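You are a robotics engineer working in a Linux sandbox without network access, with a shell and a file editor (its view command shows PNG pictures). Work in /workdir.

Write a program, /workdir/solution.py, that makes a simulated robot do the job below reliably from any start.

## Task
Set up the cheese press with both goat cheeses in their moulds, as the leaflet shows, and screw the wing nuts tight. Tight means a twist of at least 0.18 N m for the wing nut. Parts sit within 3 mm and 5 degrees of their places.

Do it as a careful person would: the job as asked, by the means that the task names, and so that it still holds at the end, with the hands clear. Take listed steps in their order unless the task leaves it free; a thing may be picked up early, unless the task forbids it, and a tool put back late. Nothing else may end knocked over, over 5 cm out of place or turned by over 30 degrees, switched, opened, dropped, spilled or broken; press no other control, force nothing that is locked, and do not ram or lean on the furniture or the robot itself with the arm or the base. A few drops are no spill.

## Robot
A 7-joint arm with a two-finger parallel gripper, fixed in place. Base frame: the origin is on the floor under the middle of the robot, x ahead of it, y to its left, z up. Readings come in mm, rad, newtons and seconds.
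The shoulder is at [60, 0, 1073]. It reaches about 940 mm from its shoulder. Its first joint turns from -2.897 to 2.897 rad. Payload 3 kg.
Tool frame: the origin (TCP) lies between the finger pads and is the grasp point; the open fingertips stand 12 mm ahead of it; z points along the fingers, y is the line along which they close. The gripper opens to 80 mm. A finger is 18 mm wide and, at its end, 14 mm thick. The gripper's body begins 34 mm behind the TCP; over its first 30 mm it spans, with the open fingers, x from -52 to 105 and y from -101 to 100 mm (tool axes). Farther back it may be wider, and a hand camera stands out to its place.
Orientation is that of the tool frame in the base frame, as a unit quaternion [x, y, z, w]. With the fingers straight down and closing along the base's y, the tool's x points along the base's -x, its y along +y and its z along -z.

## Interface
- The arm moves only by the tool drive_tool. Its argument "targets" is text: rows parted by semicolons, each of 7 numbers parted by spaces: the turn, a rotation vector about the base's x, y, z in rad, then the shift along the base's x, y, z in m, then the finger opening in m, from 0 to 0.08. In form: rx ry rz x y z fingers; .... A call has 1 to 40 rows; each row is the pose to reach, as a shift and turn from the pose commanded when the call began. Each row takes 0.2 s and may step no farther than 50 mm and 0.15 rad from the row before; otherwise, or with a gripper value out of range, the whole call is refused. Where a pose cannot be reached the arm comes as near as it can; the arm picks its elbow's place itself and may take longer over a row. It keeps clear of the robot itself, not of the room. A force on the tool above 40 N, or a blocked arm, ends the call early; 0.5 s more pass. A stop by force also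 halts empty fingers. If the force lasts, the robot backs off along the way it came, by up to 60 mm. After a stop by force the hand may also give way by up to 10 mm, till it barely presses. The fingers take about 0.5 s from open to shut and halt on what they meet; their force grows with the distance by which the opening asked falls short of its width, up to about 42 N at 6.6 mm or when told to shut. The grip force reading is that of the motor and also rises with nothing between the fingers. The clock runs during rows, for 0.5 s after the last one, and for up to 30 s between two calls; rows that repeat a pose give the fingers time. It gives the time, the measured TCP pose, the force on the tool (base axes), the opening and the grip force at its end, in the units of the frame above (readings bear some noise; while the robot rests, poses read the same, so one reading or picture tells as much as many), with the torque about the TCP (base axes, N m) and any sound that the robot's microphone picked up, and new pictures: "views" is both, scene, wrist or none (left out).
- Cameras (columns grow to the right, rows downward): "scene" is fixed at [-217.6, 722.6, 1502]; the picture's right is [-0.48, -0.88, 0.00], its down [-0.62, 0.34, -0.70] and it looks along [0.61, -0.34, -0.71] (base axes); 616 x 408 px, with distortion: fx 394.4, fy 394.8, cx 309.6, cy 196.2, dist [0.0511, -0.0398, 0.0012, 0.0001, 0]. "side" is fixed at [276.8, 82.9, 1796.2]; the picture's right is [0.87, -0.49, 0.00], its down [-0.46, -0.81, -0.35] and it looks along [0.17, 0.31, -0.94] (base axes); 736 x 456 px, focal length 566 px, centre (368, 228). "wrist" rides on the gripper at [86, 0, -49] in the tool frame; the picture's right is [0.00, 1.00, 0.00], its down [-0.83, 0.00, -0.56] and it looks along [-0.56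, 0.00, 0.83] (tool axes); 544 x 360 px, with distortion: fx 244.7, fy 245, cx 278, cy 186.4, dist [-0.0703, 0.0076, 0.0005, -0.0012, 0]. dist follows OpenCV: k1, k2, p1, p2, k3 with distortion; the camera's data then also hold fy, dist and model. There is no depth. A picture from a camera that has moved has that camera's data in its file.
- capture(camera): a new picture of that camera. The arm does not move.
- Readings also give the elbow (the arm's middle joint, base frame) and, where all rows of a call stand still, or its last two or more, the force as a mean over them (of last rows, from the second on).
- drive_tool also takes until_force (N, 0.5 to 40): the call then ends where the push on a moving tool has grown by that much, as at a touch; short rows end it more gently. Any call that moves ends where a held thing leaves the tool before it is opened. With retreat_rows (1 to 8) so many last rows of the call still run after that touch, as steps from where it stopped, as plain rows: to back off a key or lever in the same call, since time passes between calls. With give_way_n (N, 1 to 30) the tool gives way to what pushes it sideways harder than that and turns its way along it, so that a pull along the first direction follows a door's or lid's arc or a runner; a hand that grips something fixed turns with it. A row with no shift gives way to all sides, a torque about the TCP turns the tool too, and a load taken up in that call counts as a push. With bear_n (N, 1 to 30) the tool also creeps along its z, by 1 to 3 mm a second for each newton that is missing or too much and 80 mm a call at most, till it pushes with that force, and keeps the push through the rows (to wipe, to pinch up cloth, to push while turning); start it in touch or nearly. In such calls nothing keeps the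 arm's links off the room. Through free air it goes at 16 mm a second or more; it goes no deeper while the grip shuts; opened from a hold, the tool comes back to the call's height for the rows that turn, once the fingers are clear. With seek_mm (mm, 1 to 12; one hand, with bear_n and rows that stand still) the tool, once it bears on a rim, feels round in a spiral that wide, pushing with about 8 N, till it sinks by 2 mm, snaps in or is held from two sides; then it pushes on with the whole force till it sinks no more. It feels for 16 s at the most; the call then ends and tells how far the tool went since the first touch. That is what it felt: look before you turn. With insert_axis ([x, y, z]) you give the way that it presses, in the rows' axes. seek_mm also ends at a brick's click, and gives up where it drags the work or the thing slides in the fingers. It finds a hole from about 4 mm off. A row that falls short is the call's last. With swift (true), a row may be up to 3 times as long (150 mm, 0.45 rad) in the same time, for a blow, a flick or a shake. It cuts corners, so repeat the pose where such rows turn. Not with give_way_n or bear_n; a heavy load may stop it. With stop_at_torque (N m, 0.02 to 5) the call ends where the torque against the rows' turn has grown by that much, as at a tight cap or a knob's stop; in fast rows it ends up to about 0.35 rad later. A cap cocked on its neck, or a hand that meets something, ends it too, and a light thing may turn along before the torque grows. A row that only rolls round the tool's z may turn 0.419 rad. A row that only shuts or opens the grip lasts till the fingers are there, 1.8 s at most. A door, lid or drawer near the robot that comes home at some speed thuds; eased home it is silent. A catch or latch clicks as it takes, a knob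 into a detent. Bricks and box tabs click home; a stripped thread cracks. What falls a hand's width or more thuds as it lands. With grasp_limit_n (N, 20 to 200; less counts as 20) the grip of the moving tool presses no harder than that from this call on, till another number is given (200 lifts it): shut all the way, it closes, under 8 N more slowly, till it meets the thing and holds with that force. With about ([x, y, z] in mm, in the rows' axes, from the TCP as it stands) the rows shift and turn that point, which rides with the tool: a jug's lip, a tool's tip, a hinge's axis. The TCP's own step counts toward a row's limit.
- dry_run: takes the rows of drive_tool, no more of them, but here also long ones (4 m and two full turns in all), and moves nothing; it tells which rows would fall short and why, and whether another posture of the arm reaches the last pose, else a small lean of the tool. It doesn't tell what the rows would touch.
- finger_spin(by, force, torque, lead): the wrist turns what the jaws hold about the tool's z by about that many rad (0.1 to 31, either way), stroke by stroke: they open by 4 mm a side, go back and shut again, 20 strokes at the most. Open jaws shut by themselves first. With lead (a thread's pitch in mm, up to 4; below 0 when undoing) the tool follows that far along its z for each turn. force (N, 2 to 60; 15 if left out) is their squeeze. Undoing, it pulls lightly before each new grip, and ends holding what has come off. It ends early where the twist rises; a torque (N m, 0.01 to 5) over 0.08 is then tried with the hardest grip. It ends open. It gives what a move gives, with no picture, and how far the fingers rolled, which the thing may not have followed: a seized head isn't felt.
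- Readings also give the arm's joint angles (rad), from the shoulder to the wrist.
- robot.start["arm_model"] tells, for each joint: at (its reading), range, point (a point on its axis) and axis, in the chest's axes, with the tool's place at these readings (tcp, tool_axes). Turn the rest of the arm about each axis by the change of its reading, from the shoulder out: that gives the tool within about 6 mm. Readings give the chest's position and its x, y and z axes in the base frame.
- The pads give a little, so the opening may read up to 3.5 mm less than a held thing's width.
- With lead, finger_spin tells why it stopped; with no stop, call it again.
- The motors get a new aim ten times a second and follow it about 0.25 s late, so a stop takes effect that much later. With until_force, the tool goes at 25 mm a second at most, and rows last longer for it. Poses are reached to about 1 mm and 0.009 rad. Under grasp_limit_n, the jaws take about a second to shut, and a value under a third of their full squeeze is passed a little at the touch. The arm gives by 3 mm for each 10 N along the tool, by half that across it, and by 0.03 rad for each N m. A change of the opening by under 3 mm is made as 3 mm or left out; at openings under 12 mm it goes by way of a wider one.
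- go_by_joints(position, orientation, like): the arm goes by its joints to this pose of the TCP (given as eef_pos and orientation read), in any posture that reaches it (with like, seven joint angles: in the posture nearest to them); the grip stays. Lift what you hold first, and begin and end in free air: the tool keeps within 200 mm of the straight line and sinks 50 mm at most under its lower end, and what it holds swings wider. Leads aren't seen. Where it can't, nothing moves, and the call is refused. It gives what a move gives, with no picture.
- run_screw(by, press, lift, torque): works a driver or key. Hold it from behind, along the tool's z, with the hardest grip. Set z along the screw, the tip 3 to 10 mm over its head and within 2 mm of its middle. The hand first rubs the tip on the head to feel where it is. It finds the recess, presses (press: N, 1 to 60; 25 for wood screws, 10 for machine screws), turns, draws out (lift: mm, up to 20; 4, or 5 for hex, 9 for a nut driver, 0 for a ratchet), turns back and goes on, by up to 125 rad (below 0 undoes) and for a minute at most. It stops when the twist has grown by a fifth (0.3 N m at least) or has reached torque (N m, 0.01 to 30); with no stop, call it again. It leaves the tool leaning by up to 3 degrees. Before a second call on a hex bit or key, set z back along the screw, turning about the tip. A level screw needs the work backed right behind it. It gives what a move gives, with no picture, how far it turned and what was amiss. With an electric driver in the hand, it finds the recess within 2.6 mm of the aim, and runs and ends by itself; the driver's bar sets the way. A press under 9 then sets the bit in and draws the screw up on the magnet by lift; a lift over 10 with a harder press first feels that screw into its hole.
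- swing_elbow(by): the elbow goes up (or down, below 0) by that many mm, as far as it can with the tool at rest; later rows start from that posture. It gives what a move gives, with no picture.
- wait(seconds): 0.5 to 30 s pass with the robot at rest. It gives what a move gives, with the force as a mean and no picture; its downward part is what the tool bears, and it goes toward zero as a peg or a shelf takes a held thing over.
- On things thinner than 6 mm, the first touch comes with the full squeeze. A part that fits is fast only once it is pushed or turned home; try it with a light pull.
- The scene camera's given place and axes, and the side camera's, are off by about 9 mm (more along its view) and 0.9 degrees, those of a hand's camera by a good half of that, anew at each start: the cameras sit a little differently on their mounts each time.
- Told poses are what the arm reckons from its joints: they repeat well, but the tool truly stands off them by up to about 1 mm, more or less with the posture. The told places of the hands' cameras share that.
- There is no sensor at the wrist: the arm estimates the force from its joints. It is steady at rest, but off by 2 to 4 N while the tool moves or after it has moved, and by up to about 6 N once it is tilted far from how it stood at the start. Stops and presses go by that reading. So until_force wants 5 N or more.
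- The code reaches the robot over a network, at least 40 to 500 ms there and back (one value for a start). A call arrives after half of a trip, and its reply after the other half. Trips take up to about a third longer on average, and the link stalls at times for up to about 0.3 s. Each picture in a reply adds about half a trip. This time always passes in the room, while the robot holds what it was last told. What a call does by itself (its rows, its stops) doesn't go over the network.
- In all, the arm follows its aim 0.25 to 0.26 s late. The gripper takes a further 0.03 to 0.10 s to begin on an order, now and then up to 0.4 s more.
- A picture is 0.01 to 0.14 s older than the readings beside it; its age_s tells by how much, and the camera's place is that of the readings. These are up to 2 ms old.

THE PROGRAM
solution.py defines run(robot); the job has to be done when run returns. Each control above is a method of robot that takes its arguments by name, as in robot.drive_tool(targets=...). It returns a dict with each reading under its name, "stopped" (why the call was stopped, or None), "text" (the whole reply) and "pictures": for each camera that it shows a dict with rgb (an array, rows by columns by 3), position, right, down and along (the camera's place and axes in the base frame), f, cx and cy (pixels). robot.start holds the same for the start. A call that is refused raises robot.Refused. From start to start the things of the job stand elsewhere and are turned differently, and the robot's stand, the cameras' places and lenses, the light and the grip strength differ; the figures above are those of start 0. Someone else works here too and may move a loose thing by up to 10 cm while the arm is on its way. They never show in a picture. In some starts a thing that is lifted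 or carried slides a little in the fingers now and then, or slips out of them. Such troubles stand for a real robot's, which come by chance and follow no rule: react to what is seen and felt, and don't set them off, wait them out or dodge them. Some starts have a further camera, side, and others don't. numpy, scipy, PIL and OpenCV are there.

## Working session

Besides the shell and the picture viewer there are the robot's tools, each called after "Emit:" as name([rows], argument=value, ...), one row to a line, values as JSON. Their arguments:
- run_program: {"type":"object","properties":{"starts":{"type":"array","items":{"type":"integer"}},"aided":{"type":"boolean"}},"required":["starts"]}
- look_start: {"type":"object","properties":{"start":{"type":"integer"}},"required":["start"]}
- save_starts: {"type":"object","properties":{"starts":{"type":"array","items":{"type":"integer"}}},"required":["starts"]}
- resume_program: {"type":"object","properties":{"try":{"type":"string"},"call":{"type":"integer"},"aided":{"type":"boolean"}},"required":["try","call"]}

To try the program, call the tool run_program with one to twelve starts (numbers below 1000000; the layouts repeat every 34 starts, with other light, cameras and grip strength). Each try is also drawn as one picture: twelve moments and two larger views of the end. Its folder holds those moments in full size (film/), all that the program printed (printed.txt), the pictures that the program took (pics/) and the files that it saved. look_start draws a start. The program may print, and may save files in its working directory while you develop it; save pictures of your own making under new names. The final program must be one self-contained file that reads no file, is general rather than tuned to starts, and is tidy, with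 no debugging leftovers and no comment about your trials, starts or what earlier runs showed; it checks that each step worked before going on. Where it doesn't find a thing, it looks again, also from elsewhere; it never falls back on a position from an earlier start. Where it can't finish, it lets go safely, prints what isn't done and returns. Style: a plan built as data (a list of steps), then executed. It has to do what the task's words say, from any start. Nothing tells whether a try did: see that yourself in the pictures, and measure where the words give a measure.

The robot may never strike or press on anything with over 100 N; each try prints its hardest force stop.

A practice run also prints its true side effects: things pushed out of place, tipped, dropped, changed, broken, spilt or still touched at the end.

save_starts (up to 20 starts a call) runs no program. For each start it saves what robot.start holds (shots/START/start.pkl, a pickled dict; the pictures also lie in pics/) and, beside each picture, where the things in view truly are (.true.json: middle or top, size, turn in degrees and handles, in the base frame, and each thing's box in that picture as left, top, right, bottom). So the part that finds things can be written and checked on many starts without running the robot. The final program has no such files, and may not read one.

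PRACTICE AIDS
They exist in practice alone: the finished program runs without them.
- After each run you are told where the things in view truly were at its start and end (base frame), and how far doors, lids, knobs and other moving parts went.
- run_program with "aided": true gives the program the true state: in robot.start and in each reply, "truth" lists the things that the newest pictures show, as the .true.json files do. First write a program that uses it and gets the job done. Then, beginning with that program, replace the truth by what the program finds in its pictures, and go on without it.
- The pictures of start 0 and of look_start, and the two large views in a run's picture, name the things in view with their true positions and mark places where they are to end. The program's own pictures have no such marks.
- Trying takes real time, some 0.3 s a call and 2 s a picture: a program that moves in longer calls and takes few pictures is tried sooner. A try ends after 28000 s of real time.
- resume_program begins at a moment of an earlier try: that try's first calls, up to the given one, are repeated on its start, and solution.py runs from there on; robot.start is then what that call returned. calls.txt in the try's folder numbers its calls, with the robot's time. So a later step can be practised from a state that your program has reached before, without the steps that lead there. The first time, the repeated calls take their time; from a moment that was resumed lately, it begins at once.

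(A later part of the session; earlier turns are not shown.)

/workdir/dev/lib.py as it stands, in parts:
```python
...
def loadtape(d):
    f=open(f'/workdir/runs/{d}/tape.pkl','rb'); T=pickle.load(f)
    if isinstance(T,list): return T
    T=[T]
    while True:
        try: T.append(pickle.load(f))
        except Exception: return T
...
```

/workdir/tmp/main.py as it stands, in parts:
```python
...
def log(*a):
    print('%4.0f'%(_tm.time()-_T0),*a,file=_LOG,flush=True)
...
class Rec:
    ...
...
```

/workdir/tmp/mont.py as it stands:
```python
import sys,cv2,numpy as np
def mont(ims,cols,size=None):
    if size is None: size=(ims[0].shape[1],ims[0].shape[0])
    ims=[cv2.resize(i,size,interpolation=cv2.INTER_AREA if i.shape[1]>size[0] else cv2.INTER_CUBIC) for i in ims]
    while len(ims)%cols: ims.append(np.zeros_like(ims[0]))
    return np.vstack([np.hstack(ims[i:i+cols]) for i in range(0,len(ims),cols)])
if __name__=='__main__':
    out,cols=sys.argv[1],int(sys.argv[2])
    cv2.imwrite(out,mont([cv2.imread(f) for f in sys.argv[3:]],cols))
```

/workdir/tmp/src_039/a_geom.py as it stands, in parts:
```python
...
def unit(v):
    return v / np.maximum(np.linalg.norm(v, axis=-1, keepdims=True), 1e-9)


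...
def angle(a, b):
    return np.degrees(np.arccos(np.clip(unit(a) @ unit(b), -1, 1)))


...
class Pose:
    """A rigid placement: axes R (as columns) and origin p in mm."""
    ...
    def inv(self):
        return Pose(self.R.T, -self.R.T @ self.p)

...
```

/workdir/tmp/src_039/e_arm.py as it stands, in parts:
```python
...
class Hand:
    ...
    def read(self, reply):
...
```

```bash
cd /workdir && cat dev/full.py dev/lg.sh; awk '/STEP put a cheese into the left/,/STEP put a follower on the left/' runs/040_start132/log.txt | cut -c1-190 | head -70
```

```text
_run=run
def run(robot):
    rec=Rec(robot); jobs=[]
    init=Job.__init__
    def keep(s,r): init(s,r); jobs.append(s)
    Job.__init__=keep
    g=guarded
    def traced(robot,what,action,*a):
        log('STEP',what,'call',rec.n)
        if jobs[0].bench.base and not jobs[0].mover.held: save_state(rec,jobs[0],str(rec.n),step=what)
        return g(robot,what,action,*a)
    globals()['guarded']=traced
    try: _run(rec)
    except Exception:
        import traceback; print(traceback.format_exc()[-900:])
    log('END',[(t['name'][-4:],t['centre'],t['tilt']) for t in rec.truth]); rec.save()
#!/bin/bash
sed 's/stopped in row/SR/; s/the force on the tool changed by as much as was asked.*/force/; s/; the commanded.*//' runs/$1/log.txt | grep -v "views': 'wrist'} t.*w[78][09]\.\|swing" | cut -c1-230
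 556 STEP put a cheese into the left mould call 55
 560 #56 drive 9 {'views': 'wrist'} t204 [558.6 -288.8 837.7] F[-1.2 -0.2 0.3] M0.06 w80.0 g0.1 q3 -0.06 q7 -1.43 
 566 #57 drive 17 {'views': 'wrist'} t209 [553.0 -288.6 837.6] F[-0.3 0.7 -0.3] M0.07 w80.0 g0.1 q3 0.27 q7 -3.00 
 566 INSPECT cheese True q0.94 [556.0 -289.9 764.6] d[0.3 0.9 -0.6] r[-0.9 -0.3 -6.5] tilt 1 roll 1 err[0.0 0.1 -0.4] tilt 0.7/0
 570 CHOOSE cheese final w46 o60 c1.0  lean 1
 577 #58 drive 10 {'views': 'wrist'} t216 [556.8 -290.5 807.9] F[-1.0 -1.2 -0.6] M-0.03 w58.9 g0.1 q3 0.11 q7 -2.27 
 577 REFIT cheese q0.94 d[0.2 0.1 0.2] r[0.3 -0.4 -0.0] err[0.1 0.1 -0.1] tilt 0.4/0
 580 #59 drive 5 {'until_force': 8} t218 [556.0 -290.0 779.8] F[-0.1 0.9 0.2] M-0.04 w58.9 g0.0 q3 0.11 q7 -2.27 
 582 #60 drive 4  t220 [556.0 -290.0 779.9] F[-0.2 0.9 0.1] M-0.03 w45.3 g3.8 q3 0.11 q7 -2.27 
 586 #61 drive 5  t222 [555.8 -289.5 799.4] F[-1.1 -0.7 -0.8] M-0.03 w45.3 g4.0 q3 0.12 q7 -2.28 
 598 #62 drive 27 {'views': 'wrist'} t229 [600.7 -44.4 855.0] F[-0.9 0.5 -2.0] M0.11 w45.3 g3.6 q3 -0.14 q7 0.74 
 598 EXAM q0.94 d[-0.4 0.4 -0.4] r[-0.6 -0.8 -0.2]
 598 REFIT mould q0.73 d[0.1 0.6 -0.1] r[-0.1 0.0 -0.0] err[-0.0 0.5 0.8] tilt 0.7/0
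 601 #63 drive 1  t230 [600.4 -43.8 854.7] F[-1.0 0.3 -0.2] M0.09 w45.3 g4.2 q3 -0.14 q7 0.74 
 606 #64 drive 8 {'until_force': 6.0} t233 [600.2 -42.6 828.8] F[0.5 -0.8 -0.9] M-0.10 w45.3 g3.9 q3 -0.17 q7 0.74 
 606 LETGO gap 34.2 lean 1
 608 #65 drive 2  t235 [600.2 -42.6 829.0] F[0.6 -0.8 -0.4] M-0.10 w56.3 g0.0 q3 -0.17 q7 0.74 
 611 #66 drive 5 {'views': 'wrist'} t237 [600.4 -42.3 874.3] F[-0.4 -0.5 -0.3] M-0.14 w56.3 g0.1 q3 -0.19 q7 0.76 
 611 REFIT cheese q0.42 d[-0.4 -0.1 -0.0] r[1.7 -0.9 -0.0] err[2.2 1.2 -0.0] tilt 1.9/0
 616 #67 drive 9 {'views': 'wrist'} t240 [626.2 -47.3 845.7] F[0.0 -1.6 -0.2] M-0.03 w80.0 g0.0 q3 -0.11 q7 0.30 
 623 #68 drive 18 {'views': 'wrist'} t246 [600.5 -40.1 852.5] F[-1.2 0.7 -0.3] M-0.06 w80.0 g0.0 q3 0.22 q7 -1.29 
 624 REFIT base q0.84 d[-0.0 -0.0 0.0] r[-0.0 -0.0 -0.1] err[-0.4 -0.3 0.1] tilt 0.1/0
 626 INSPECT cheese True q0.86 [596.5 -45.1 779.8] d[-3.3 -1.5 -0.1] r[-0.4 2.0 -0.5] tilt 2 roll 2 err[-0.5 -0.1 -0.2] tilt 1.7/0
 626 SEATED cheese -1 False q0.86 [1.4 -3.7 -0.2] tilt 1.7
 627 NOCHOICE cheese
 633 SETBACK the cheese lies where the fingers can't take it
 633 STEP free the hand call 68
 639 #69 drive 2  t253 [600.7 -40.1 852.4] F[-1.4 0.7 -0.2] M-0.06 w80.0 g0.0 q3 0.22 q7 -1.29 
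 641 #70 drive 5  t255 [600.4 -40.2 889.8] F[-0.4 0.0 -1.5] M-0.16 w80.0 g0.1 q3 0.24 q7 -1.32 
 641 STEP put a cheese into the left mould call 70
 641 SEATED cheese -1 False q0.86 [1.4 -3.7 -0.2] tilt 1.7
 646 #71 drive 16 {'views': 'wrist'} t259 [551.0 -427.4 830.5] F[0.0 0.1 -1.3] M-0.08 w80.0 g0.0 q3 0.00 q7 -1.38 
 651 #72 drive 13 {'views': 'wrist'} t263 [565.3 -442.4 834.6] F[-0.6 -1.0 -2.4] M-0.08 w80.0 g0.1 q3 0.25 q7 -2.30 
 652 INSPECT cheese True q0.94 [565.9 -444.4 761.3] d[0.4 0.9 -1.1] r[-1.7 0.5 -2.7] tilt 14 roll -14 err[-0.1 0.6 -0.7] tilt 14.3/15
 655 CHOOSE cheese final w46 o60 c1.0  lean 14
 665 #73 drive 31 {'views': 'wrist'} t275 [565.8 -448.3 811.1] F[-0.7 0.0 -1.8] M-0.07 w58.9 g0.1 q3 -0.26 q7 0.64 
 665 REFIT cheese q0.92 d[-0.2 -0.3 0.3] r[-0.2 0.5 -0.2] err[-0.2 0.4 -0.4] tilt 14.1/15
 668 #74 drive 6 {'until_force': 8} t278 [566.3 -448.0 776.1] F[-1.1 0.1 -1.0] M-0.19 w58.9 g0.1 q3 -0.26 q7 0.65 
 670 #75 drive 4  t280 [566.4 -448.0 776.3] F[-0.9 -0.3 -0.9] M-0.18 w45.0 g3.0 q3 -0.26 q7 0.65 
 673 #76 drive 5  t282 [566.6 -447.9 796.6] F[-1.5 -0.9 -1.7] M-0.01 w45.0 g3.3 q3 -0.26 q7 0.65 
 684 #77 drive 17 {'views': 'wrist'} t287 [599.9 -43.3 854.0] F[-1.3 0.0 -1.7] M-0.03 w45.0 g2.5 q3 -0.10 q7 0.77 
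 684 EXAM q0.94 d[-0.2 0.2 -0.2] r[0.2 0.7 0.1]
 684 REFIT mould q0.77 d[-1.1 -0.3 -0.1] r[0.8 -0.5 0.1] err[-0.4 0.8 0.7] tilt 0.8/0
 687 #78 drive 1  t288 [598.3 -42.7 854.6] F[0.1 -0.9 -1.8] M-0.06 w45.0 g3.3 q3 -0.10 q7 0.78 
 691 #79 drive 8 {'until_force': 6.0} t291 [597.7 -43.6 829.2] F[-1.2 0.0 -0.7] M0.04 w45.0 g2.7 q3 -0.10 q7 0.77 
 691 LETGO gap 34.2 lean 1
 694 #80 drive 2  t293 [597.8 -43.6 828.3] F[-0.4 0.9 0.6] M0.04 w56.0 g0.0 q3 -0.10 q7 0.77 
 697 #81 drive 5 {'views': 'wrist'} t295 [597.5 -43.9 873.4] F[0.1 -0.4 -0.3] M-0.19 w56.0 g0.1 q3 -0.11 q7 0.79 
 697 REFIT cheese q0.04 d[0.0 0.0 0.0] r[0.0 0.0 0.0] err[1.2 0.8 0.0] tilt 0.1/0
 700 #82 drive 3 {'views': 'wrist'} t297 [601.1 -46.7 852.2] F[-1.3 -0.5 -0.4] M0.00 w80.0 g0.1 q3 -0.09 q7 0.65 
 707 #83 drive 21 {'views': 'wrist'} t303 [600.6 -41.7 852.4] F[0.0 -0.2 -0.6] M0.03 w80.0 g0.1 q3 0.10 q7 -0.99 
 707 REFIT base q0.81 d[-0.0 0.7 0.0] r[0.0 -0.0 0.1] err[-0.4 0.4 0.1] tilt 0.0/0
 712 INSPECT cheese True q0.59 [596.3 -43.3 778.4] d[6.0 12.3 5.5] r[42.3 -34.4 7.4] tilt 54 roll 6 err[-0.7 1.7 -1.6] tilt 54.4/0
 712 SEATED cheese -1 False q0.59 [-0.6 -1.7 -1.7] tilt 54.4
 712 NOCHOICE cheese
 717 SETBACK the cheese lies where the fingers can't take it
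 717 STEP free the hand call 83
 724 #84 drive 2  t312 [600.6 -41.8 852.6] F[0.2 -0.2 -0.5] M0.03 w80.0 g0.1 q3 0.10 q7 -0.99 
 726 #85 drive 5  t314 [600.6 -41.8 890.9] F[-0.3 -0.1 -1.6] M-0.08 w80.0 g0.1 q3 0.11 q7 -1.00 
 726 STEP put a cheese into the left mould call 85
 726 SEATED cheese -1 True q0.86 [0.6 -1.9 -0.2] tilt 1.7
 726 SEATED cheese -1 False q0.59 [-0.6 -1.7 -1.7] tilt 54.4
 730 #86 drive 4 {'views': 'wrist'} t316 [599.2 -41.4 851.1] F[-1.0 -0.5 -1.5] M0.00 w80.0 g0.0 q3 0.10 q7 -1.00 
 739 #87 drive 21 {'views': 'wrist'} t322 [623.4 -50.1 847.2] F[-1.1 -1.4 -1.2] M-0.16 w80.0 g0.0 q3 -0.11 q7 0.65 
 739 REFIT base q0.81 d[0.2 -0.3 -0.0] r[0.0 0.0 -0.0] err[-0.2 0.1 0.1] tilt 0.0/0
 740 INSPECT cheese True q0.51 [591.6 -51.2 777.2] d[-11.1 -16.5 1.8] r[-39.3 18.7 -14.7] tilt 43 roll -21 err[-5.4 -6.2 -2.8] tilt 42.6/0
 740 SEATED cheese -1 False q0.51 [6.1 -7.9 -2.8] tilt 42.6
 740 NOCHOICE cheese
 742 SETBACK the cheese lies where the fingers can't take it
 742 STEP free the hand call 87
```

```bash
cd /workdir && cat src/a_geom.py | sed -n 1,70p; cat src/j_screw.py; python3 - <<'E'
import sys; sys.path.insert(0,'dev')
from lib import *
T=loadtape('040_start132')
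for x in T[60][2]['truth'][:5]: print(x)
print(T[60][2]['text'][:600])
E
```

```text
"""Sets up the cheese press: pan, two moulds, two cheeses, two followers and the bar, then two wing nuts, screwed tight.

Things are found by fitting their shapes to the edges in the hand camera's pictures. Lengths are in mm, angles in
degrees unless they are the arm's joints. The steps of the job are listed in PLAN, at the end.
"""
from collections import Counter
from itertools import chain, product

import cv2
import numpy as np
from scipy import ndimage
from scipy.spatial import ConvexHull
from scipy.spatial.transform import Rotation

X, Y, Z = np.eye(3)


# ---------------------------------------------------------------- poses

def unit(v):
    return v / np.maximum(np.linalg.norm(v, axis=-1, keepdims=True), 1e-9)


def turn(axis, degrees):
    return cv2.Rodrigues(unit(np.asarray(axis, float)) * np.radians(degrees))[0]


def angle(a, b):
    return np.degrees(np.arccos(np.clip(unit(a) @ unit(b), -1, 1)))


def heading(v):
    return np.degrees(np.arctan2(v[1], v[0]))


def shortest_turn(a, b):
    return turn(np.cross(a, b), angle(a, b))


class Pose:
    """A rigid placement: axes R (as columns) and origin p in mm."""

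    def __init__(self, R=np.eye(3), p=(0, 0, 0)):
        self.R, self.p = np.array(R, float), np.array(p, float)

    def __matmul__(self, other):
        return Pose(self.R @ other.R, self(other.p))

    def __call__(self, points):
        return np.asarray(points, float) @ self.R.T + self.p

    def inv(self):
        return Pose(self.R.T, -self.R.T @ self.p)

    def shifted(self, by):
        return Pose(self.R, self.p + by)

    def nudged(self, step):
        """Turned about its origin by step[:3] and shifted by step[3:], in the outer axes."""
        return Pose(Rotation.from_rotvec(step[:3]).as_matrix() @ self.R, self.p + step[3:])

    def step_to(self, other):
        return np.r_[Rotation.from_matrix(other.R @ self.R.T).as_rotvec(), other.p - self.p]

    def tilt(self):
        return angle(self.R[:, 2], Z)


# ---------------------------------------------------------------- solids



# ---------------------------------------------------------------- turning the nuts

class Screwer:
    """Turns a nut on its rod in strokes of half a turn, holding its boss from above."""
    WOUND_BACK, CLEAR_OF_WINGS, BOSS, OVER_FOOT = 135.0, 56.0, 18.5, 14.5
    TIGHT = 0.42    # N m: enough over the 0.18 asked for to outweigh the noise of the arm's readings

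    def __init__(self, bench):
        self.bench, self.hand = bench, bench.hand
        self.start = self.at = self.aim = None
        self.idle_twists = []

    def pose(self, at):
        """The tool's pose so many degrees into a stroke, following the thread."""
        return Pose(self.start.R @ turn(Z, at), self.start.p - Z * THREAD_PITCH * at / 360)

    def roll(self, to, pace):
        return [self.pose(at) for at in np.linspace(self.at, to, int(np.ceil(abs(to - self.at) / pace)) + 1)[1:]]

    def move(self, poses, openings=None, **options):
        stopped = self.hand.drive(poses, openings, self.aim, **options)
        self.aim = self.hand.pose if stopped else poses[-1]
        return stopped

    def seize(self, nut):
        hand = self.hand
        self.start = hand.arm.upright_at(nut.pose(Z * self.OVER_FOOT), self.WOUND_BACK)
        self.at = (heading(self.start.R[:, 0]) - heading(nut.pose.R[:, 0]) + 20) % 180 - 20
        self.start.p[2] += THREAD_PITCH * self.at / 360
        self.aim = self.pose(self.at)
        self.bench.go(self.aim.shifted(Z * 36), opening=self.CLEAR_OF_WINGS)
        self.bench.review(nut)
        self.bench.views = []
        self.start.p[:2] = nut.pose(Z * 9)[:2]
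        self.aim = self.pose(self.at)
        if hand.line(self.aim, 10, until_force=8):
            raise Setback("the fingers met something on their way down to the nut")
        self.close()

    def close(self):
        self.idle_twists.append(self.hand.twist)
        self.hand.grip(0, grasp_limit_n=200)
        if abs(self.hand.width - self.BOSS) > 2.5:
            raise Setback(f"the fingers closed to {self.hand.width:.0f} mm, not on the nut's boss")

    def wind_back(self):
        self.start, self.at = self.start.shifted(-Z * THREAD_PITCH / 2), self.at - 180
        back = [Pose(self.start.R @ turn(Z, at), self.pose(self.at).p) for at in self.at + np.arange(7, -1, -1) * 22.5]
        rows = [self.aim] + back + back[-1:]
        if self.move(rows, [self.CLEAR_OF_WINGS] * len(rows)):
            raise Setback("the hand could not turn back around the nut")
        self.close()

    def turn(self, degrees, pace, twist):
        """Turn on by that much, at so many degrees a row; tell whether the twist grew by that much first."""
        while degrees > 0.5:
            if self.at > 179:
                self.wind_back()
            to = min(self.at + degrees, 180)
            rows = self.roll(to, pace)[:39]
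            stopped = self.move(rows + rows[-1:], stop_at_torque=twist)
            reached = (heading((self.start.R.T @ self.aim.R)[:, 0]) + 90) % 360 - 90
            degrees, self.at = degrees - (reached - self.at), reached
            if stopped and "torque" not in stopped:
                raise Setback(f"the nut could not be turned ({stopped})")
            if stopped:
                return True
        return False

    def tighten(self):
        """Turn on in ever smaller steps till three of them in a row have taken the twist of a tight nut."""
        twists, turned = [0.0] * 3, 0
        while np.mean(twists[-3:]) < self.TIGHT or min(twists[-3:]) < self.TIGHT / 2:
            if turned > 1440:
                raise Setback("the nut turns without getting tight")
            step = np.interp(max(twists[-2:]), (0.12, 0.2, self.TIGHT), (60, 24, 8))
            stopped = self.turn(step, 6, 0.7)
            twists.append(self.TIGHT if stopped else self.hand.twist - np.median(self.idle_twists))
            turned += step
        return np.mean(twists[-3:])

    def release(self, nut):
        """Let go, and note that the nut has come along with the fingers."""
        nut.pose = Pose(turn(Z, heading(self.aim.R[:, 0])), self.aim.p - Z * self.OVER_FOOT)
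        self.move([self.aim] * 2, [self.CLEAR_OF_WINGS] * 2)
        self.hand.line(self.hand.pose.shifted(Z * 40), 12)
{'name': 'cheese press base', 'centre': [607.0, -86.0, 802.0], 'size': [240.0, 110.0, 124.0], 'yaw': -81.0, 'tilt': 0, 'foot_top_z': [740.0, 863.0]}
{'name': 'whey pan', 'centre': [607.0, -86.0, 764.0], 'size': [166.0, 78.0, 18.0], 'yaw': 99.0, 'tilt': 0, 'foot_top_z': [755.0, 773.0]}
{'name': 'cheese mould', 'centre': [600.0, -44.0, 786.0], 'size': [56.0, 56.0, 55.0], 'yaw': 53.0, 'tilt': 0, 'foot_top_z': [759.0, 814.0]}
{'name': 'fresh goat cheese', 'centre': [556.0, -290.0, 765.0], 'size': [46.0, 46.0, 34.0], 'yaw': -90.0, 'tilt': 0, 'foot_top_z': [748.0, 782.0]}
{'name': 'wooden follower', 'centre': [727.0, -222.0, 764.0], 'size': [48.0, 48.0, 40.0], 'yaw': -110.0, 'tilt': 13, 'foot_top_z': [738.0, 791.0]}
time_s: 220.2
eef_pos: [556.0, -290.0, 779.9]
orientation: [0.796, -0.605, 0.003, 0.001]
wrist_force: [-0.2, 0.9, 0.1]
mean force: [-0.12, 0.86, 0.16]
moment: [-0.16, 0.03, -0.03]
grip_width: 45.3
gripper_force: 3.8
joint angles: [-0.649, 0.578, 0.11, 2.105, -0.141, 0.461, -2.271]
elbow: [257.9, -139.0, 1293.0]
joints allow a turn about the tool's z of: [5.061, -1.92]
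chest position: [-0.0, -0.1, 1073.1]
chest axes: [[1.0, 0.0, 0.0], [0.0, 1.0, 0.0], [0.0, 0.0, 1.0]]
```

```bash
cd /workdir && ls runs/034_start68 runs/031_start4 | head -40; du -sh runs; cat > tmp/drop.py <<'E'
import sys; sys.path.insert(0,'dev')
from lib import *
import os
rows=[]
for d in sorted(glob.glob('runs/0[34][0-9]_start*')):
    if not os.path.exists(d+'/tape.pkl'): continue
    try: T=loadtape(d[5:])
    except Exception as e: continue
    for i in range(3,len(T)-2):
        n,k,r=T[i]
        if k.get('until_force')==6.0 and 43<r.get('grip_width',0)<47 and T[i+1][2].get('grip_width',0)>52 and r['eef_pos'][2]>815:
            j=i
            while not T[j][2].get('pictures'): j-=1
            h=T[j][2]; a=T[i+2][2]
            if not h.get('truth'): continue
            near=lambda tr,name,p:min((x for x in tr if x['name']==name),key=lambda x:np.linalg.norm(np.array(x['centre'][:2])-p[:2]))
            p=np.array(r['eef_pos'])
            P=lambda r:Pose(Rotation.from_quat(r['orientation']).as_matrix(),r['eef_pos'])
            c0=near(h['truth'],'fresh goat cheese',p); rel=(P(r)@P(h).inv())(c0['centre'])
            m0=np.array(near(h['truth'],'cheese mould',p)['centre']); m1=np.array(near(a['truth'],'cheese mould',p)['centre']); c1=np.array(near(a['truth'],'fresh goat cheese',p)['centre'])
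            R=P(r).R; ax=np.array([unit(R[:2,0]),unit(R[:2,1])])
            rows.append(np.r_[ax@(rel-m0)[:2],ax@(c1-m1)[:2],ax@(m1-m0)[:2],c0['tilt'],angle(R[:,2],-Z),(rel-m0)[:2],(c1-m1)[:2],r['gripper_force']])
A=np.array(rows); np.save('tmp/drop.npy',A); print(len(A))
print('release',A[:,:2].mean(0),A[:,:2].std(0),'land',A[:,2:4].mean(0),A[:,2:4].std(0),'diff',(A[:,2:4]-A[:,:2]).mean(0),(A[:,2:4]-A[:,:2]).std(0),'mould moved',A[:,4:6].std(0))
print('corr',[np.corrcoef(A[:,i],A[:,i+2])[0,1] for i in (0,1)])
print('world release',A[:,8:10].mean(0),'land',A[:,10:12].mean(0))
for a in A: print(a[:8].round(1))
E
python3 tmp/drop.py
```

```text
runs/031_start4:
calls.txt
film
film.png
log.txt
pics
printed.txt
solution.py
state_108.pkl
state_121.pkl
state_132.pkl
state_14.pkl
state_147.pkl
state_169.pkl
state_212.pkl
state_255.pkl
state_28.pkl
state_295.pkl
state_317.pkl
state_332.pkl
state_335.pkl
state_39.pkl
state_52.pkl
state_60.pkl
state_82.pkl
state_95.pkl

runs/034_start68:
calls.txt
film
film.png
log.txt
pics
printed.txt
solution.py
state_106.pkl
state_122.pkl
state_133.pkl
state_14.pkl
state_161.pkl
6.9G	runsTraceback (most recent call last):
  File "/workdir/tmp/drop.py", line 19, in <module>
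    c0=near(h['truth'],'fresh goat cheese',p); rel=(P(r)@P(h).inv())(c0['centre'])
                                                         ~^^^
  File "/workdir/tmp/drop.py", line 18, in <lambda>
    P=lambda r:Pose(Rotation.from_quat(r['orientation']).as_matrix(),r['eef_pos'])
                                       ~^^^^^^^^^^^^^^^
KeyError: 'orientation'
```

```bash
cd /workdir && sed -i "s/while not T\[j\]\[2\].get('pictures'): j-=1/while not (T[j][2].get('pictures') and 'orientation' in T[j][2]): j-=1/" tmp/drop.py && python3 tmp/drop.py; df -h /workdir | tail -1
```

```text
48
release [ 0.852 -0.273] [0.852 0.786] land [0.062 0.213] [1.237 1.156] diff [-0.789  0.486] [1.419 1.197] mould moved [0.612 0.879]
corr [np.float64(0.11583308887983375), np.float64(0.2865841255996414)]
world release [-0.152 -0.043] land [-0.042  0.375]
[ 0.3  0.5 -0.9  0.5  0.4 -1.3  1.   1.3]
[ 0.6  0.4  1.  -0.2 -0.6  2.2  0.   0.4]
[1.2 0.2 2.  0.4 0.8 1.2 0.  0.1]
[ 0.9 -0.4 -0.8  0.6 -0.8  0.6  1.   0.4]
[ 0.6  0.9 -1.   0.3 -1.   0.3  1.   1.1]
[ 1.4 -0.8 -0.7 -1.2  1.5 -1.7  1.   1.3]
[ 1.7 -0.3  0.4  1.4 -0.4 -1.4  1.   0.7]
[0.1 0.2 0.7 0.7 0.  0.  1.  9.3]
[-0.2 -0.1  0.7  1.2 -0.3  1.   2.   2.1]
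[ 0.7  0.2  0.7 -1.2  0.   0.   3.   2.5]
[ 1.7  0.7 -2.2  0.  -0.4  0.9  0.   1.2]
[0.8 0.4 0.2 1.  0.  0.  1.  1.3]
[-2.2 -1.4 -1.7 -1.1  0.5 -0.8  0.   6. ]
[ 1.1 -0.4  1.5  1.3  0.   0.   0.   0.3]
[ 2.1  0.4 -0.9  1.8  1.3  1.8  1.   0.9]
[ 0.1 -0.2 -0.9 -0.5 -0.5  0.9  1.   1.6]
[ 1.3 -1.3 -1.8 -0.9  0.4 -0.9  0.   0.9]
[-0.1  0.1 -0.8  1.2  0.   0.   1.   1.1]
[ 1.2 -0.3  0.   0.  -1.2 -0.8  1.   1.4]
[ 1.1 -0.5  2.7 -0.7  0.5 -0.9  0.   0.1]
[-0.8 -0.6  0.   0.   0.   0.   0.   0.5]
[ 0.9  0.2 -0.2  2.2  0.   0.   1.   0.8]
[ 2.   1.2 -1.8  2.6  1.6  1.5  0.   1.4]
[ 1.3 -0.3  1.5  1.3  0.   0.   0.  19.5]
[ 1.2 -0.8  1.1 -1.7  0.8  0.6  1.   0.7]
[ 1.8  0.6 -1.4  0.3  0.   0.   1.   2.9]
[ 0.1 -0.6 -0.9 -1.1  1.1 -0.9  1.   1. ]
[ 1.8  0.3 -0.8  0.6  0.   0.   0.   0.6]
[-0.3  0.1  0.3  1.  -0.7  1.2  1.   0.9]
[ 1.  -1.  -1.2 -1.9  0.   0.   0.   0.5]
[-0.3 -1.3 -0.9 -0.5 -0.9 -0.5  1.   0.6]
[ 0.9 -1.1 -0.5  0.9  0.9  0.5  0.   0.4]
[ 0.3  1.   0.2  1.4 -0.6  0.8  0.   0.4]
[1.1 0.1 1.9 0.7 0.  0.  0.  0.6]
[ 1.4 -0.  -1.3  0.4  0.   0.   0.   0.7]
[ 0.6 -0.8 -2.2  0.  -0.4  0.9  0.   1. ]
[ 1.6 -1.   1.8  0.9  0.   0.   1.   1.1]
[ 1.6 -0.6  1.7 -1.1  0.5  0.8  0.   0.7]
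[-0.3 -0.8  1.1  0.9  0.9 -1.1  1.   0.2]
[ 1.5 -0.1  2.  -1.   0.6 -0.8  1.   0.8]
[ 2.2  0.2  1.3 -0.6  0.   0.   1.   1.5]
[ 0.7 -0.2  0.9 -0.5  0.   0.   1.   0.8]
[ 1.1 -0.2  1.3 -1.6 -0.2 -1.4  0.   1.1]
[ 1.9 -3.5  0.6 -0.8  0.   0.   0.   0.8]
[ 1.1 -0.9 -1.3  0.7  0.7  1.3  1.   1.1]
[ 0.8 -0.9  0.6  2.8  0.3  1.4  1.   2.6]
[-0.3 -0.9  0.8  1.9  0.   0.   1.   1. ]
[ 1.5  0.5  0.3 -2.   0.1 -1.   1.   0.5]
/dev/vda        252G  8.5G   73G  11% /
```

View /workdir/start0/pics/000_side.png

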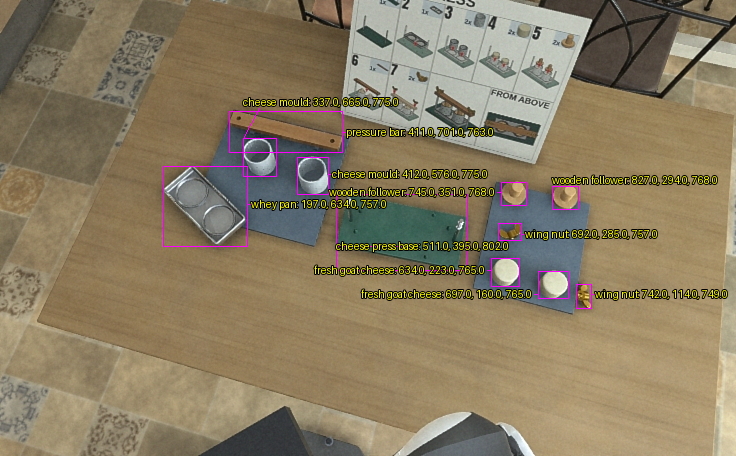

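```bash
cd /workdir && ls start0/pics shots | head -20; cat shots/0/pics/000_side.true.json 2>/dev/null | head -c 1500; awk '/STEP set the pan/,/STEP put a cheese into the left/' runs/040_start127/log.txt | grep -v "views': 'wrist'} t.*w80" | cut -c1-170 | head -60
```

```text
shots:
0
1
10
11
12
13
14
15
16
17
18
19
2
20
21
22
23
24
25
{"time_s": 0.0, "things": [{"name": "cheese press base", "centre": [511.0, 395.0, 802.0], "size": [240.0, 110.0, 124.0], "yaw": -42.0, "tilt": 0, "foot_top_z": [740.0, 863.0], "box": [336, 194, 467, 270]}, {"name": "whey pan", "centre": [197.0, 634.0, 757.0], "size": [166.0, 78.0, 18.0], "yaw": -74.0, "tilt": 0, "foot_top_z": [748.0, 766.0], "box": [163, 166, 247, 246]}, {"name": "cheese mould", "centre": [337.0, 665.0, 775.0], "size": [56.0, 56.0, 55.0], "yaw": -127.0, "tilt": 0, "foot_top_z": [748.0, 803.0], "box": [243, 138, 276, 176]}, {"name": "fresh goat cheese", "centre": [634.0, 223.0, 765.0], "size": [46.0, 46.0, 34.0], "yaw": -45.0, "tilt": 0, "foot_top_z": [748.0, 782.0], "box": [491, 258, 519, 286]}, {"name": "wooden follower", "centre": [827.0, 294.0, 768.0], "size": [48.0, 48.0, 40.0], "yaw": 76.0, "tilt": 0, "foot_top_z": [748.0, 788.0], "box": [552, 186, 578, 209]}, {"name": "cheese mould", "centre": [412.0, 576.0, 775.0], "size": [56.0, 56.0, 55.0], "yaw": -87.0, "tilt": 0, "foot_top_z": [748.0, 803.0], "box": [297, 157, 328, 194]}, {"name": "fresh goat cheese", "centre": [697.0, 160.0, 765.0], "size": [46.0, 46.0, 34.0], "yaw": -45.0, "tilt": 0, "foot_top_z": [748.0, 782.0], "box": [538, 271, 568, 298]}, {"name": "wooden follower", "centre": [745.0, 351.0, 768.0], "size": [48.0, 48.0, 40.0], "yaw": 27.0, "tilt": 0, "foot_top_z": [748.0, 788.0], "box": [501, 182, 526, 205]}, {"name": "pressure bar", "centre": [411.0, 701.0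, 763.0], "size": [236.0, 30.0, 14.0] 274 STEP set the pan on the base call 11
 299 #13 swing  {'by': 200} t79 [545.1 303.9 860.2] F[0.7 1.6 -0.6] M0.08 w80.0 g0.0 q3 -0.14 q7 0.30 
 324 INSPECT pan True q0.62 [560.8 306.1 756.5] d[-1.6 -1.5 0.7] r[-0.5 -1.1 -0.0] tilt 1 roll 1 err[-0.2 1.1 -0.5] tilt 0.8/0
 325 CHOOSE pan final w2 o14 c0.0  lean 1
 333 #16 drive 24 {'views': 'wrist'} t92 [523.1 306.7 792.7] F[1.5 1.6 1.2] M0.05 w14.3 g0.1 q3 0.09 q7 -0.92 
 334 REFIT pan q0.66 d[0.5 -0.2 0.1] r[0.7 -0.8 0.2] err[0.2 0.8 -0.4] tilt 0.3/0
 336 #17 drive 5 {'until_force': 8} t94 [523.0 305.0 766.1] F[0.8 1.0 0.0] M0.21 w14.3 g0.1 q3 0.08 q7 -0.92 
 338 #18 drive 2 {'grasp_limit_n': 200} t96 [522.9 305.0 766.2] F[0.3 0.9 0.9] M0.23 w2.8 g29.6 q3 0.09 q7 -0.92 
 341 #19 drive 5  t97 [522.8 304.7 785.7] F[-0.3 0.5 -1.2] M-0.04 w2.8 g30.0 q3 0.09 q7 -0.91 
 367 #20 drive 23 {'views': 'wrist'} t105 [543.7 18.3 789.0] F[1.0 0.4 -1.1] M0.02 w2.8 g30.1 q3 -0.07 q7 -1.56 
 368 EXAM q0.62 d[0.0 0.6 0.0] r[-0.6 0.0 0.0]
 368 REFIT base None d[0.0 0.0 0.0] r[0.0 0.0 0.0] err[0.2 0.7 0.0] tilt 0.1/0
 370 #21 drive 1  t106 [544.6 17.9 788.7] F[0.5 1.0 -2.4] M0.00 w2.8 g29.8 q3 -0.07 q7 -1.56 
 373 #22 drive 12 {'until_force': 8.0} t109 [544.4 17.1 773.2] F[0.3 1.9 -0.3] M0.07 w2.8 g30.0 q3 -0.05 q7 -1.58 stopped in row 9: the force on the tool changed by as mu
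 373 LETGO gap 0.1 lean 1
 375 #23 drive 2  t110 [544.4 17.2 773.2] F[0.7 2.0 0.7] M0.07 w13.8 g0.1 q3 -0.05 q7 -1.58 
 377 #24 drive 5 {'views': 'wrist'} t112 [544.2 17.0 818.2] F[2.0 1.2 -1.2] M-0.04 w13.8 g0.1 q3 -0.07 q7 -1.56 
 377 REFIT pan q0.67 d[0.2 -0.1 -0.5] r[0.3 -0.4 0.3] err[0.3 0.6 -0.5] tilt 0.5/0
 377 SEATED pan 0 True q0.62 [0.2 0.1 -0.5] tilt 0.5
 377 STEP stand the left mould in the pan call 24
 383 #25 drive 11 {'views': 'wrist'} t115 [634.0 240.6 849.0] F[1.8 1.7 0.5] M-0.12 w79.9 g0.1 q3 0.01 q7 -1.38 
 388 #26 drive 13 {'views': 'wrist'} t119 [658.8 250.8 855.2] F[1.2 1.4 -1.1] M-0.03 w79.9 g0.0 q3 0.24 q7 -2.33 
 392 INSPECT mould True q0.81 [659.3 250.2 776.1] d[0.7 -0.3 -0.2] r[1.0 -0.6 -10.1] tilt 0 roll -0 err[0.3 0.2 1.1] tilt 0.3/0
 395 CHOOSE mould final w56 o70 c1.0  lean 0
 400 #27 drive 12 {'views': 'wrist'} t124 [658.8 249.7 829.2] F[-0.2 1.0 0.0] M0.05 w69.8 g0.1 q3 0.05 q7 -1.45 
 400 REFIT mould q0.80 d[-0.1 0.0 0.1] r[0.1 0.1 1.2] err[0.3 0.2 1.2] tilt 0.4/0
 402 #28 drive 5 {'until_force': 8} t127 [659.3 250.4 797.6] F[1.1 1.5 0.1] M0.03 w69.8 g0.0 q3 0.06 q7 -1.47 
 404 #29 drive 2 {'grasp_limit_n': 20} t128 [659.3 250.4 797.7] F[0.6 1.3 0.4] M0.02 w55.7 g18.2 q3 0.06 q7 -1.47 
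 407 #30 drive 5  t130 [659.2 250.2 817.9] F[2.0 -0.5 -0.5] M-0.06 w55.7 g17.6 q3 0.06 q7 -1.47 
 424 #31 drive 30 {'views': 'wrist'} t139 [583.2 58.6 822.2] F[0.2 0.7 -0.5] M0.05 w55.7 g18.3 q3 -0.38 q7 0.96 
 425 #32 swing  {'by': 200} t140 [583.2 58.7 822.4] F[0.2 0.7 -0.5] M0.05 w55.7 g17.8 q3 -0.38 q7 0.96 
 427 #33 swing  {'by': 200} t141 [583.2 58.7 822.3] F[0.2 0.7 -0.4] M0.03 w55.7 g18.3 q3 -0.38 q7 0.96 
 429 #34 swing  {'by': 200} t142 [583.2 58.7 822.3] F[0.2 0.7 -0.5] M0.04 w55.7 g18.5 q3 -0.38 q7 0.96 
 430 EXAM q0.81 d[-0.4 -0.2 0.2] r[0.3 -0.4 -1.1]
 430 REFIT base q0.79 d[0.1 -0.5 0.0] r[-0.0 0.0 -0.2] err[0.3 0.2 0.0] tilt 0.1/0
 432 #36 drive 1  t143 [583.3 57.5 821.6] F[0.4 0.3 -0.9] M0.03 w55.7 g18.1 q3 -0.38 q7 0.99 
 435 #37 drive 12 {'until_force': 8.0} t146 [584.6 58.3 808.9] F[0.9 2.0 1.5] M-0.01 w55.7 g17.8 q3 -0.36 q7 0.96 stopped in row 10: the force on the tool changed by as m
 435 LETGO gap 1.2 lean 0
 436 #38 drive 2  t146 [584.6 58.3 808.9] F[0.9 1.8 1.0] M0.01 w66.7 g0.1 q3 -0.36 q7 0.96 
 439 #39 drive 5 {'views': 'wrist'} t148 [584.0 58.6 853.7] F[0.6 0.0 -0.3] M0.00 w66.7 g0.1 q3 -0.42 q7 1.02 
 439 REFIT mould q0.63 d[-0.6 1.5 2.0] r[0.2 1.0 -0.3] err[-0.0 1.6 2.0] tilt 1.1/0
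 439 SEATED mould -1 True q0.81 [-1.4 -0.2 2.0] tilt 1.1
 439 STEP stand the right mould in the pan call 39
 445 #40 drive 16 {'views': 'wrist'} t153 [647.8 389.3 850.3] F[-0.3 1.6 0.8] M-0.03 w79.8 g0.0 q3 -0.17 q7 1.20 
 451 #41 drive 18 {'views': 'wrist'} t158 [670.4 404.2 855.7] F[0.4 1.3 -0.8] M0.08 w79.8 g0.0 q3 0.14 q7 -0.29 
 454 INSPECT mould True q0.83 [670.7 403.7 776.3] d[0.3 -0.0 -0.5] r[0.8 -0.1 -4.9] tilt 0 roll -0 err[-0.3 0.7 1.3] tilt 0.2/0
 454 CHOOSE mould final w56 o70 c1.0  lean 0
 460 #42 drive 9 {'views': 'wrist'} t162 [670.0 403.4 829.4] F[0.4 1.3 -0.5] M0.02 w69.8 g0.1 q3 0.20 q7 -0.79 
 460 REFIT mould q0.77 d[0.1 -0.1 -0.2] r[-0.1 -0.1 -0.5] err[-0.2 0.6 1.1] tilt 0.1/0
 463 #43 drive 5 {'until_force': 8} t164 [670.3 403.9 797.9] F[0.4 2.3 -0.5] M0.02 w69.8 g0.0 q3 0.19 q7 -0.78 
 465 #44 drive 2 {'grasp_limit_n': 20} t166 [670.3 403.8 798.0] F[0.1 2.3 -1.1] M-0.03 w54.6 g17.3 q3 0.19 q7 -0.78 
 468 #45 drive 5  t168 [670.6 403.5 818.3] F[0.6 1.5 -0.4] M0.08 w42.7 g0.1 q3 0.20 q7 -0.78 stopped in row 5: the held thing left the tool; the commanded pose is now the
 468 SETBACK the mould did not come up as it was held
 468 STEP free the hand call 45
 470 #46 drive 2  t169 [670.7 403.5 818.4] F[0.6 1.5 -0.4] M0.08 w51.8 g0.0 q3 0.20 q7 -0.78 
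 471 #47 drive 6  t171 [670.6 403.5 878.0] F[-0.3 0.8 1.7] M-0.05 w51.8 g0.0 q3 0.21 q7 -0.79 
 471 STEP stand the right mould in the pan call 47
 475 #48 drive 5 {'views': 'wrist'} t173 [652.2 339.7 942.7] F[0.8 1.5 -0.3] M0.02 w79.8 g0.0 q3 0.20 q7 -0.68 
 480 #49 drive 17 {'views': 'wrist'} t177 [611.6 433.1 941.6] F[1.1 1.3 0.9] M0.07 w79.8 g0.2 q3 -0.05 q7 1.10 
 487 #50 drive 30 {'views': 'wrist'} t184 [736.1 396.3 941.7] F[1.0 1.5 0.6] M-0.01 w79.8 g0.1 q3 0.47 q7 -2.36 
```

```bash
cd /workdir && cat > tmp/track.py <<'E'
import sys; sys.path.insert(0,'dev')
from lib import *
T=loadtape(sys.argv[1]); a,b=int(sys.argv[2]),int(sys.argv[3])
last=T[0][2]; e=np.zeros(3)
for i in range(1,b):
    n,k,r=T[i]
    if 'eef_pos' not in r: continue
    if n=='drive_tool':
        row=np.array(k['targets'].split(';')[-1].split(),float); cmd=row[3:6]*1000; got=np.array(r['eef_pos'])-last['eef_pos']
        e=np.zeros(3) if r['stopped'] else e+got-cmd
        if i>=a: print(i,k['targets'].count(';')+1,'cmd',cmd.round(1),'miss',(got-cmd).round(1),'cum',e.round(1),'w%.0f'%r['grip_width'],'STOP'*bool(r['stopped']))
    last=r
E
python3 tmp/track.py 040_start132 25 67
```

```text
25 2 cmd [0. 0. 0.] miss [0.  0.1 0.1] cum [0.  0.1 0.1] w14 
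26 5 cmd [ 0.  0. 45.] miss [-0.2  0.2 -0.1] cum [-0.2  0.3  0. ] w14 
27 13 cmd [-30.9 305.5  37.1] miss [-0.   0.1  0.2] cum [-0.2  0.4  0.2] w80 
28 13 cmd [-25.  -10.3  -4.7] miss [ 0.  -0.5 -0.4] cum [-0.2 -0.2 -0.2] w80 
29 13 cmd [ 24.   11.3 -21. ] miss [0.7 0.1 0.1] cum [ 0.5 -0.1 -0.1] w70 
34 5 cmd [ -0.7  -0.7 -32.1] miss [-0.4 -0.6 -0.3] cum [ 0.2 -0.6 -0.4] w70 
35 2 cmd [0. 0. 0.] miss [0.  0.2 0.1] cum [ 0.2 -0.4 -0.3] w55 
36 5 cmd [ 0.  0. 20.] miss [ 0.1  0.1 -0.3] cum [ 0.3 -0.3 -0.6] w55 
37 17 cmd [ -11.6 -269.8    5.2] miss [ 0.  -0.1 -0.3] cum [ 0.3 -0.4 -0.9] w55 
41 1 cmd [-0.3  1.7  0. ] miss [ 0.1 -0.6 -0.5] cum [ 0.4 -1.  -1.4] w55 
42 12 cmd [ -0.1   0.4 -20. ] miss [-0.2  0.4  5.8] cum [0. 0. 0.] w55 STOP
43 2 cmd [0. 0. 0.] miss [0. 0. 0.] cum [0. 0. 0.] w66 
44 5 cmd [ 0.  0. 45.] miss [-0.6  0.2 -0.2] cum [-0.6  0.2 -0.2] w66 
45 15 cmd [ 23.8 393.8  -1.6] miss [ 0.3  0.  -0.2] cum [-0.3  0.2 -0.4] w80 
46 13 cmd [22.5 14.5 -4.2] miss [ 0.1 -0.5 -0.3] cum [-0.2 -0.2 -0.6] w80 
47 23 cmd [-23.3  -8.9 -13.4] miss [0.4 0.3 0.5] cum [ 0.2  0.  -0.2] w70 
48 6 cmd [ -0.2  -0.2 -39.8] miss [-0.4  0.1 -0.1] cum [-0.2  0.2 -0.3] w70 
49 2 cmd [0. 0. 0.] miss [-0.1  0.   0.1] cum [-0.3  0.2 -0.2] w56 
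50 5 cmd [ 0.  0. 20.] miss [-0.1 -0.1  0. ] cum [-0.4  0.1 -0.2] w56 
51 23 cmd [  -8.6 -483.1    8.4] miss [ 0.1 -0.5  0.3] cum [-0.2 -0.5  0.1] w56 
52 1 cmd [0.7 0.6 0. ] miss [0.5 0.5 0.1] cum [0.3 0.1 0.2] w56 
53 12 cmd [ -0.5  -0.5 -21.2] miss [-0.4 -0.1  7.2] cum [0. 0. 0.] w56 STOP
54 2 cmd [0. 0. 0.] miss [0. 0. 0.] cum [0. 0. 0.] w67 
55 5 cmd [ 0.  0. 45.] miss [ 0.2  0.4 -0.6] cum [ 0.2  0.4 -0.6] w67 
56 9 cmd [ -55.1 -161.7  -15.7] miss [-0.2 -0.4  0.6] cum [-0.  0. -0.] w80 
57 17 cmd [-5.6 -0.4 -0.1] miss [ 0.   0.6 -0. ] cum [-0.   0.6 -0.1] w80 
58 10 cmd [  3.3  -1.3 -29.4] miss [ 0.5 -0.6 -0.3] cum [ 0.5 -0.  -0.4] w59 
59 5 cmd [ -0.5   0.5 -28.2] miss [-0.3  0.   0.1] cum [ 0.2 -0.  -0.3] w59 
60 4 cmd [0. 0. 0.] miss [0.  0.  0.1] cum [ 0.2 -0.  -0.2] w45 
61 5 cmd [ 0.  0. 20.] miss [-0.2  0.5 -0.5] cum [ 0.   0.5 -0.7] w45 
62 27 cmd [ 44.5 245.6  55.2] miss [ 0.4 -0.5  0.4] cum [ 0.5 -0.1 -0.4] w45 
63 1 cmd [-0.4  1.1  0. ] miss [ 0.1 -0.5 -0.3] cum [ 0.6 -0.6 -0.7] w45 
64 8 cmd [ -0.1   0.6 -26.1] miss [-0.1  0.6  0.2] cum [ 0.5  0.1 -0.5] w45 
65 2 cmd [0. 0. 0.] miss [0.  0.  0.2] cum [ 0.5  0.1 -0.3] w56 
66 5 cmd [ 0.  0. 45.] miss [0.2 0.3 0.3] cum [0.7 0.4 0. ] w56 
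```

```bash
cd /workdir && cat > tmp/stages.py <<'E'
import sys; sys.path.insert(0,'dev')
from lib import *
import os
from collections import defaultdict
D=defaultdict(list)
names={'cheese press base':'base','whey pan':'pan','cheese mould':'mould','fresh goat cheese':'cheese','wooden follower':'follower'}
for d in sorted(glob.glob('runs/0[34][0-9]_start*')):
    if not os.path.exists(d+'/tape.pkl') or not os.path.exists(d+'/log.txt'): continue
    L=open(d+'/log.txt').read()
    if 'STEP find the press' not in L or 'STEP check' not in L: continue
    T=loadtape(d[5:])
    steps={}
    for m in re.finditer(r'STEP (.*) call (\d+)',L): steps.setdefault(m[1],int(m[2]))
    keys=['stand the left mould in the pan','stand the right mould in the pan','put a cheese into the left mould','put a cheese into the right mould','put a follower on the left cheese','put a follower on the right cheese','lay the bar over the rods','set a wing nut on the left rod','check the finished press']
    def snap(n):
        while not T[n][2].get('truth'): n-=1
        tr=T[n][2]['truth']; b=[x for x in tr if x['name']=='cheese press base']
        if not b: return None
        b=np.array(b[0]['centre']); 
        return {(names[x['name']],int(np.sign(x['centre'][1]-b[1]-(x['centre'][0]-b[0])*b[1]/b[0]))*(x['name'] not in('whey pan','cheese press base'))):np.array(x['centre'][:2]) for x in tr if x['name'] in names and np.linalg.norm((x['centre']-b)[:2])<50}
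    S=[snap(steps[k]) for k in keys]
    for i in range(len(S)-1):
        if S[i] and S[i+1]:
            for k in S[i]:
                if k in S[i+1]: D[i,keys[i],k].append(np.abs(S[i+1][k]-S[i][k]).mean())
for k in sorted(D): print(k[1],k[2],len(D[k]),'mean|d| per axis %.2f max %.1f'%(np.mean(D[k]),np.max(D[k])))
E
python3 tmp/stages.py
```

```text
stand the left mould in the pan ('base', 0) 22 mean|d| per axis 0.00 max 0.0
stand the left mould in the pan ('pan', 0) 22 mean|d| per axis 0.02 max 0.5
stand the right mould in the pan ('base', 0) 22 mean|d| per axis 0.00 max 0.0
stand the right mould in the pan ('mould', 1) 22 mean|d| per axis 0.07 max 0.5
stand the right mould in the pan ('pan', 0) 22 mean|d| per axis 0.05 max 0.5
put a cheese into the left mould ('base', 0) 22 mean|d| per axis 0.00 max 0.0
put a cheese into the left mould ('mould', -1) 22 mean|d| per axis 0.00 max 0.0
put a cheese into the left mould ('mould', 1) 22 mean|d| per axis 0.48 max 1.0
put a cheese into the left mould ('pan', 0) 22 mean|d| per axis 0.05 max 0.5
put a cheese into the right mould ('base', 0) 22 mean|d| per axis 0.00 max 0.0
put a cheese into the right mould ('cheese', 1) 22 mean|d| per axis 0.00 max 0.0
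put a cheese into the right mould ('mould', -1) 22 mean|d| per axis 0.55 max 1.5
put a cheese into the right mould ('mould', 1) 22 mean|d| per axis 0.02 max 0.5
put a cheese into the right mould ('pan', 0) 22 mean|d| per axis 0.02 max 0.5
put a follower on the left cheese ('base', 0) 22 mean|d| per axis 0.00 max 0.0
put a follower on the left cheese ('cheese', -1) 22 mean|d| per axis 0.00 max 0.0
put a follower on the left cheese ('cheese', 1) 22 mean|d| per axis 0.20 max 1.0
put a follower on the left cheese ('mould', -1) 22 mean|d| per axis 0.02 max 0.5
put a follower on the left cheese ('mould', 1) 22 mean|d| per axis 0.07 max 0.5
put a follower on the left cheese ('pan', 0) 22 mean|d| per axis 0.00 max 0.0
put a follower on the right cheese ('base', 0) 22 mean|d| per axis 0.00 max 0.0
put a follower on the right cheese ('cheese', -1) 22 mean|d| per axis 0.14 max 1.0
put a follower on the right cheese ('cheese', 1) 22 mean|d| per axis 0.02 max 0.5
put a follower on the right cheese ('follower', 1) 22 mean|d| per axis 0.00 max 0.0
put a follower on the right cheese ('mould', -1) 22 mean|d| per axis 0.14 max 1.0
put a follower on the right cheese ('mould', 1) 22 mean|d| per axis 0.00 max 0.0
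put a follower on the right cheese ('pan', 0) 22 mean|d| per axis 0.00 max 0.0
lay the bar over the rods ('base', 0) 22 mean|d| per axis 0.00 max 0.0
lay the bar over the rods ('cheese', -1) 22 mean|d| per axis 0.16 max 0.5
lay the bar over the rods ('cheese', 1) 22 mean|d| per axis 0.05 max 0.5
lay the bar over the rods ('follower', -1) 22 mean|d| per axis 0.23 max 1.0
lay the bar over the rods ('follower', 1) 22 mean|d| per axis 0.16 max 1.0
lay the bar over the rods ('mould', -1) 22 mean|d| per axis 0.09 max 0.5
lay the bar over the rods ('mould', 1) 22 mean|d| per axis 0.02 max 0.5
lay the bar over the rods ('pan', 0) 22 mean|d| per axis 0.02 max 0.5
set a wing nut on the left rod ('base', 0) 22 mean|d| per axis 0.48 max 2.5
set a wing nut on the left rod ('cheese', -1) 22 mean|d| per axis 0.39 max 2.0
set a wing nut on the left rod ('cheese', 1) 22 mean|d| per axis 0.36 max 2.0
set a wing nut on the left rod ('follower', -1) 22 mean|d| per axis 0.43 max 2.0
set a wing nut on the left rod ('follower', 1) 22 mean|d| per axis 0.48 max 2.5
set a wing nut on the left rod ('mould', -1) 22 mean|d| per axis 0.45 max 2.5
set a wing nut on the left rod ('mould', 1) 22 mean|d| per axis 0.43 max 2.0
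set a wing nut on the left rod ('pan', 0) 22 mean|d| per axis 0.43 max 2.0
```

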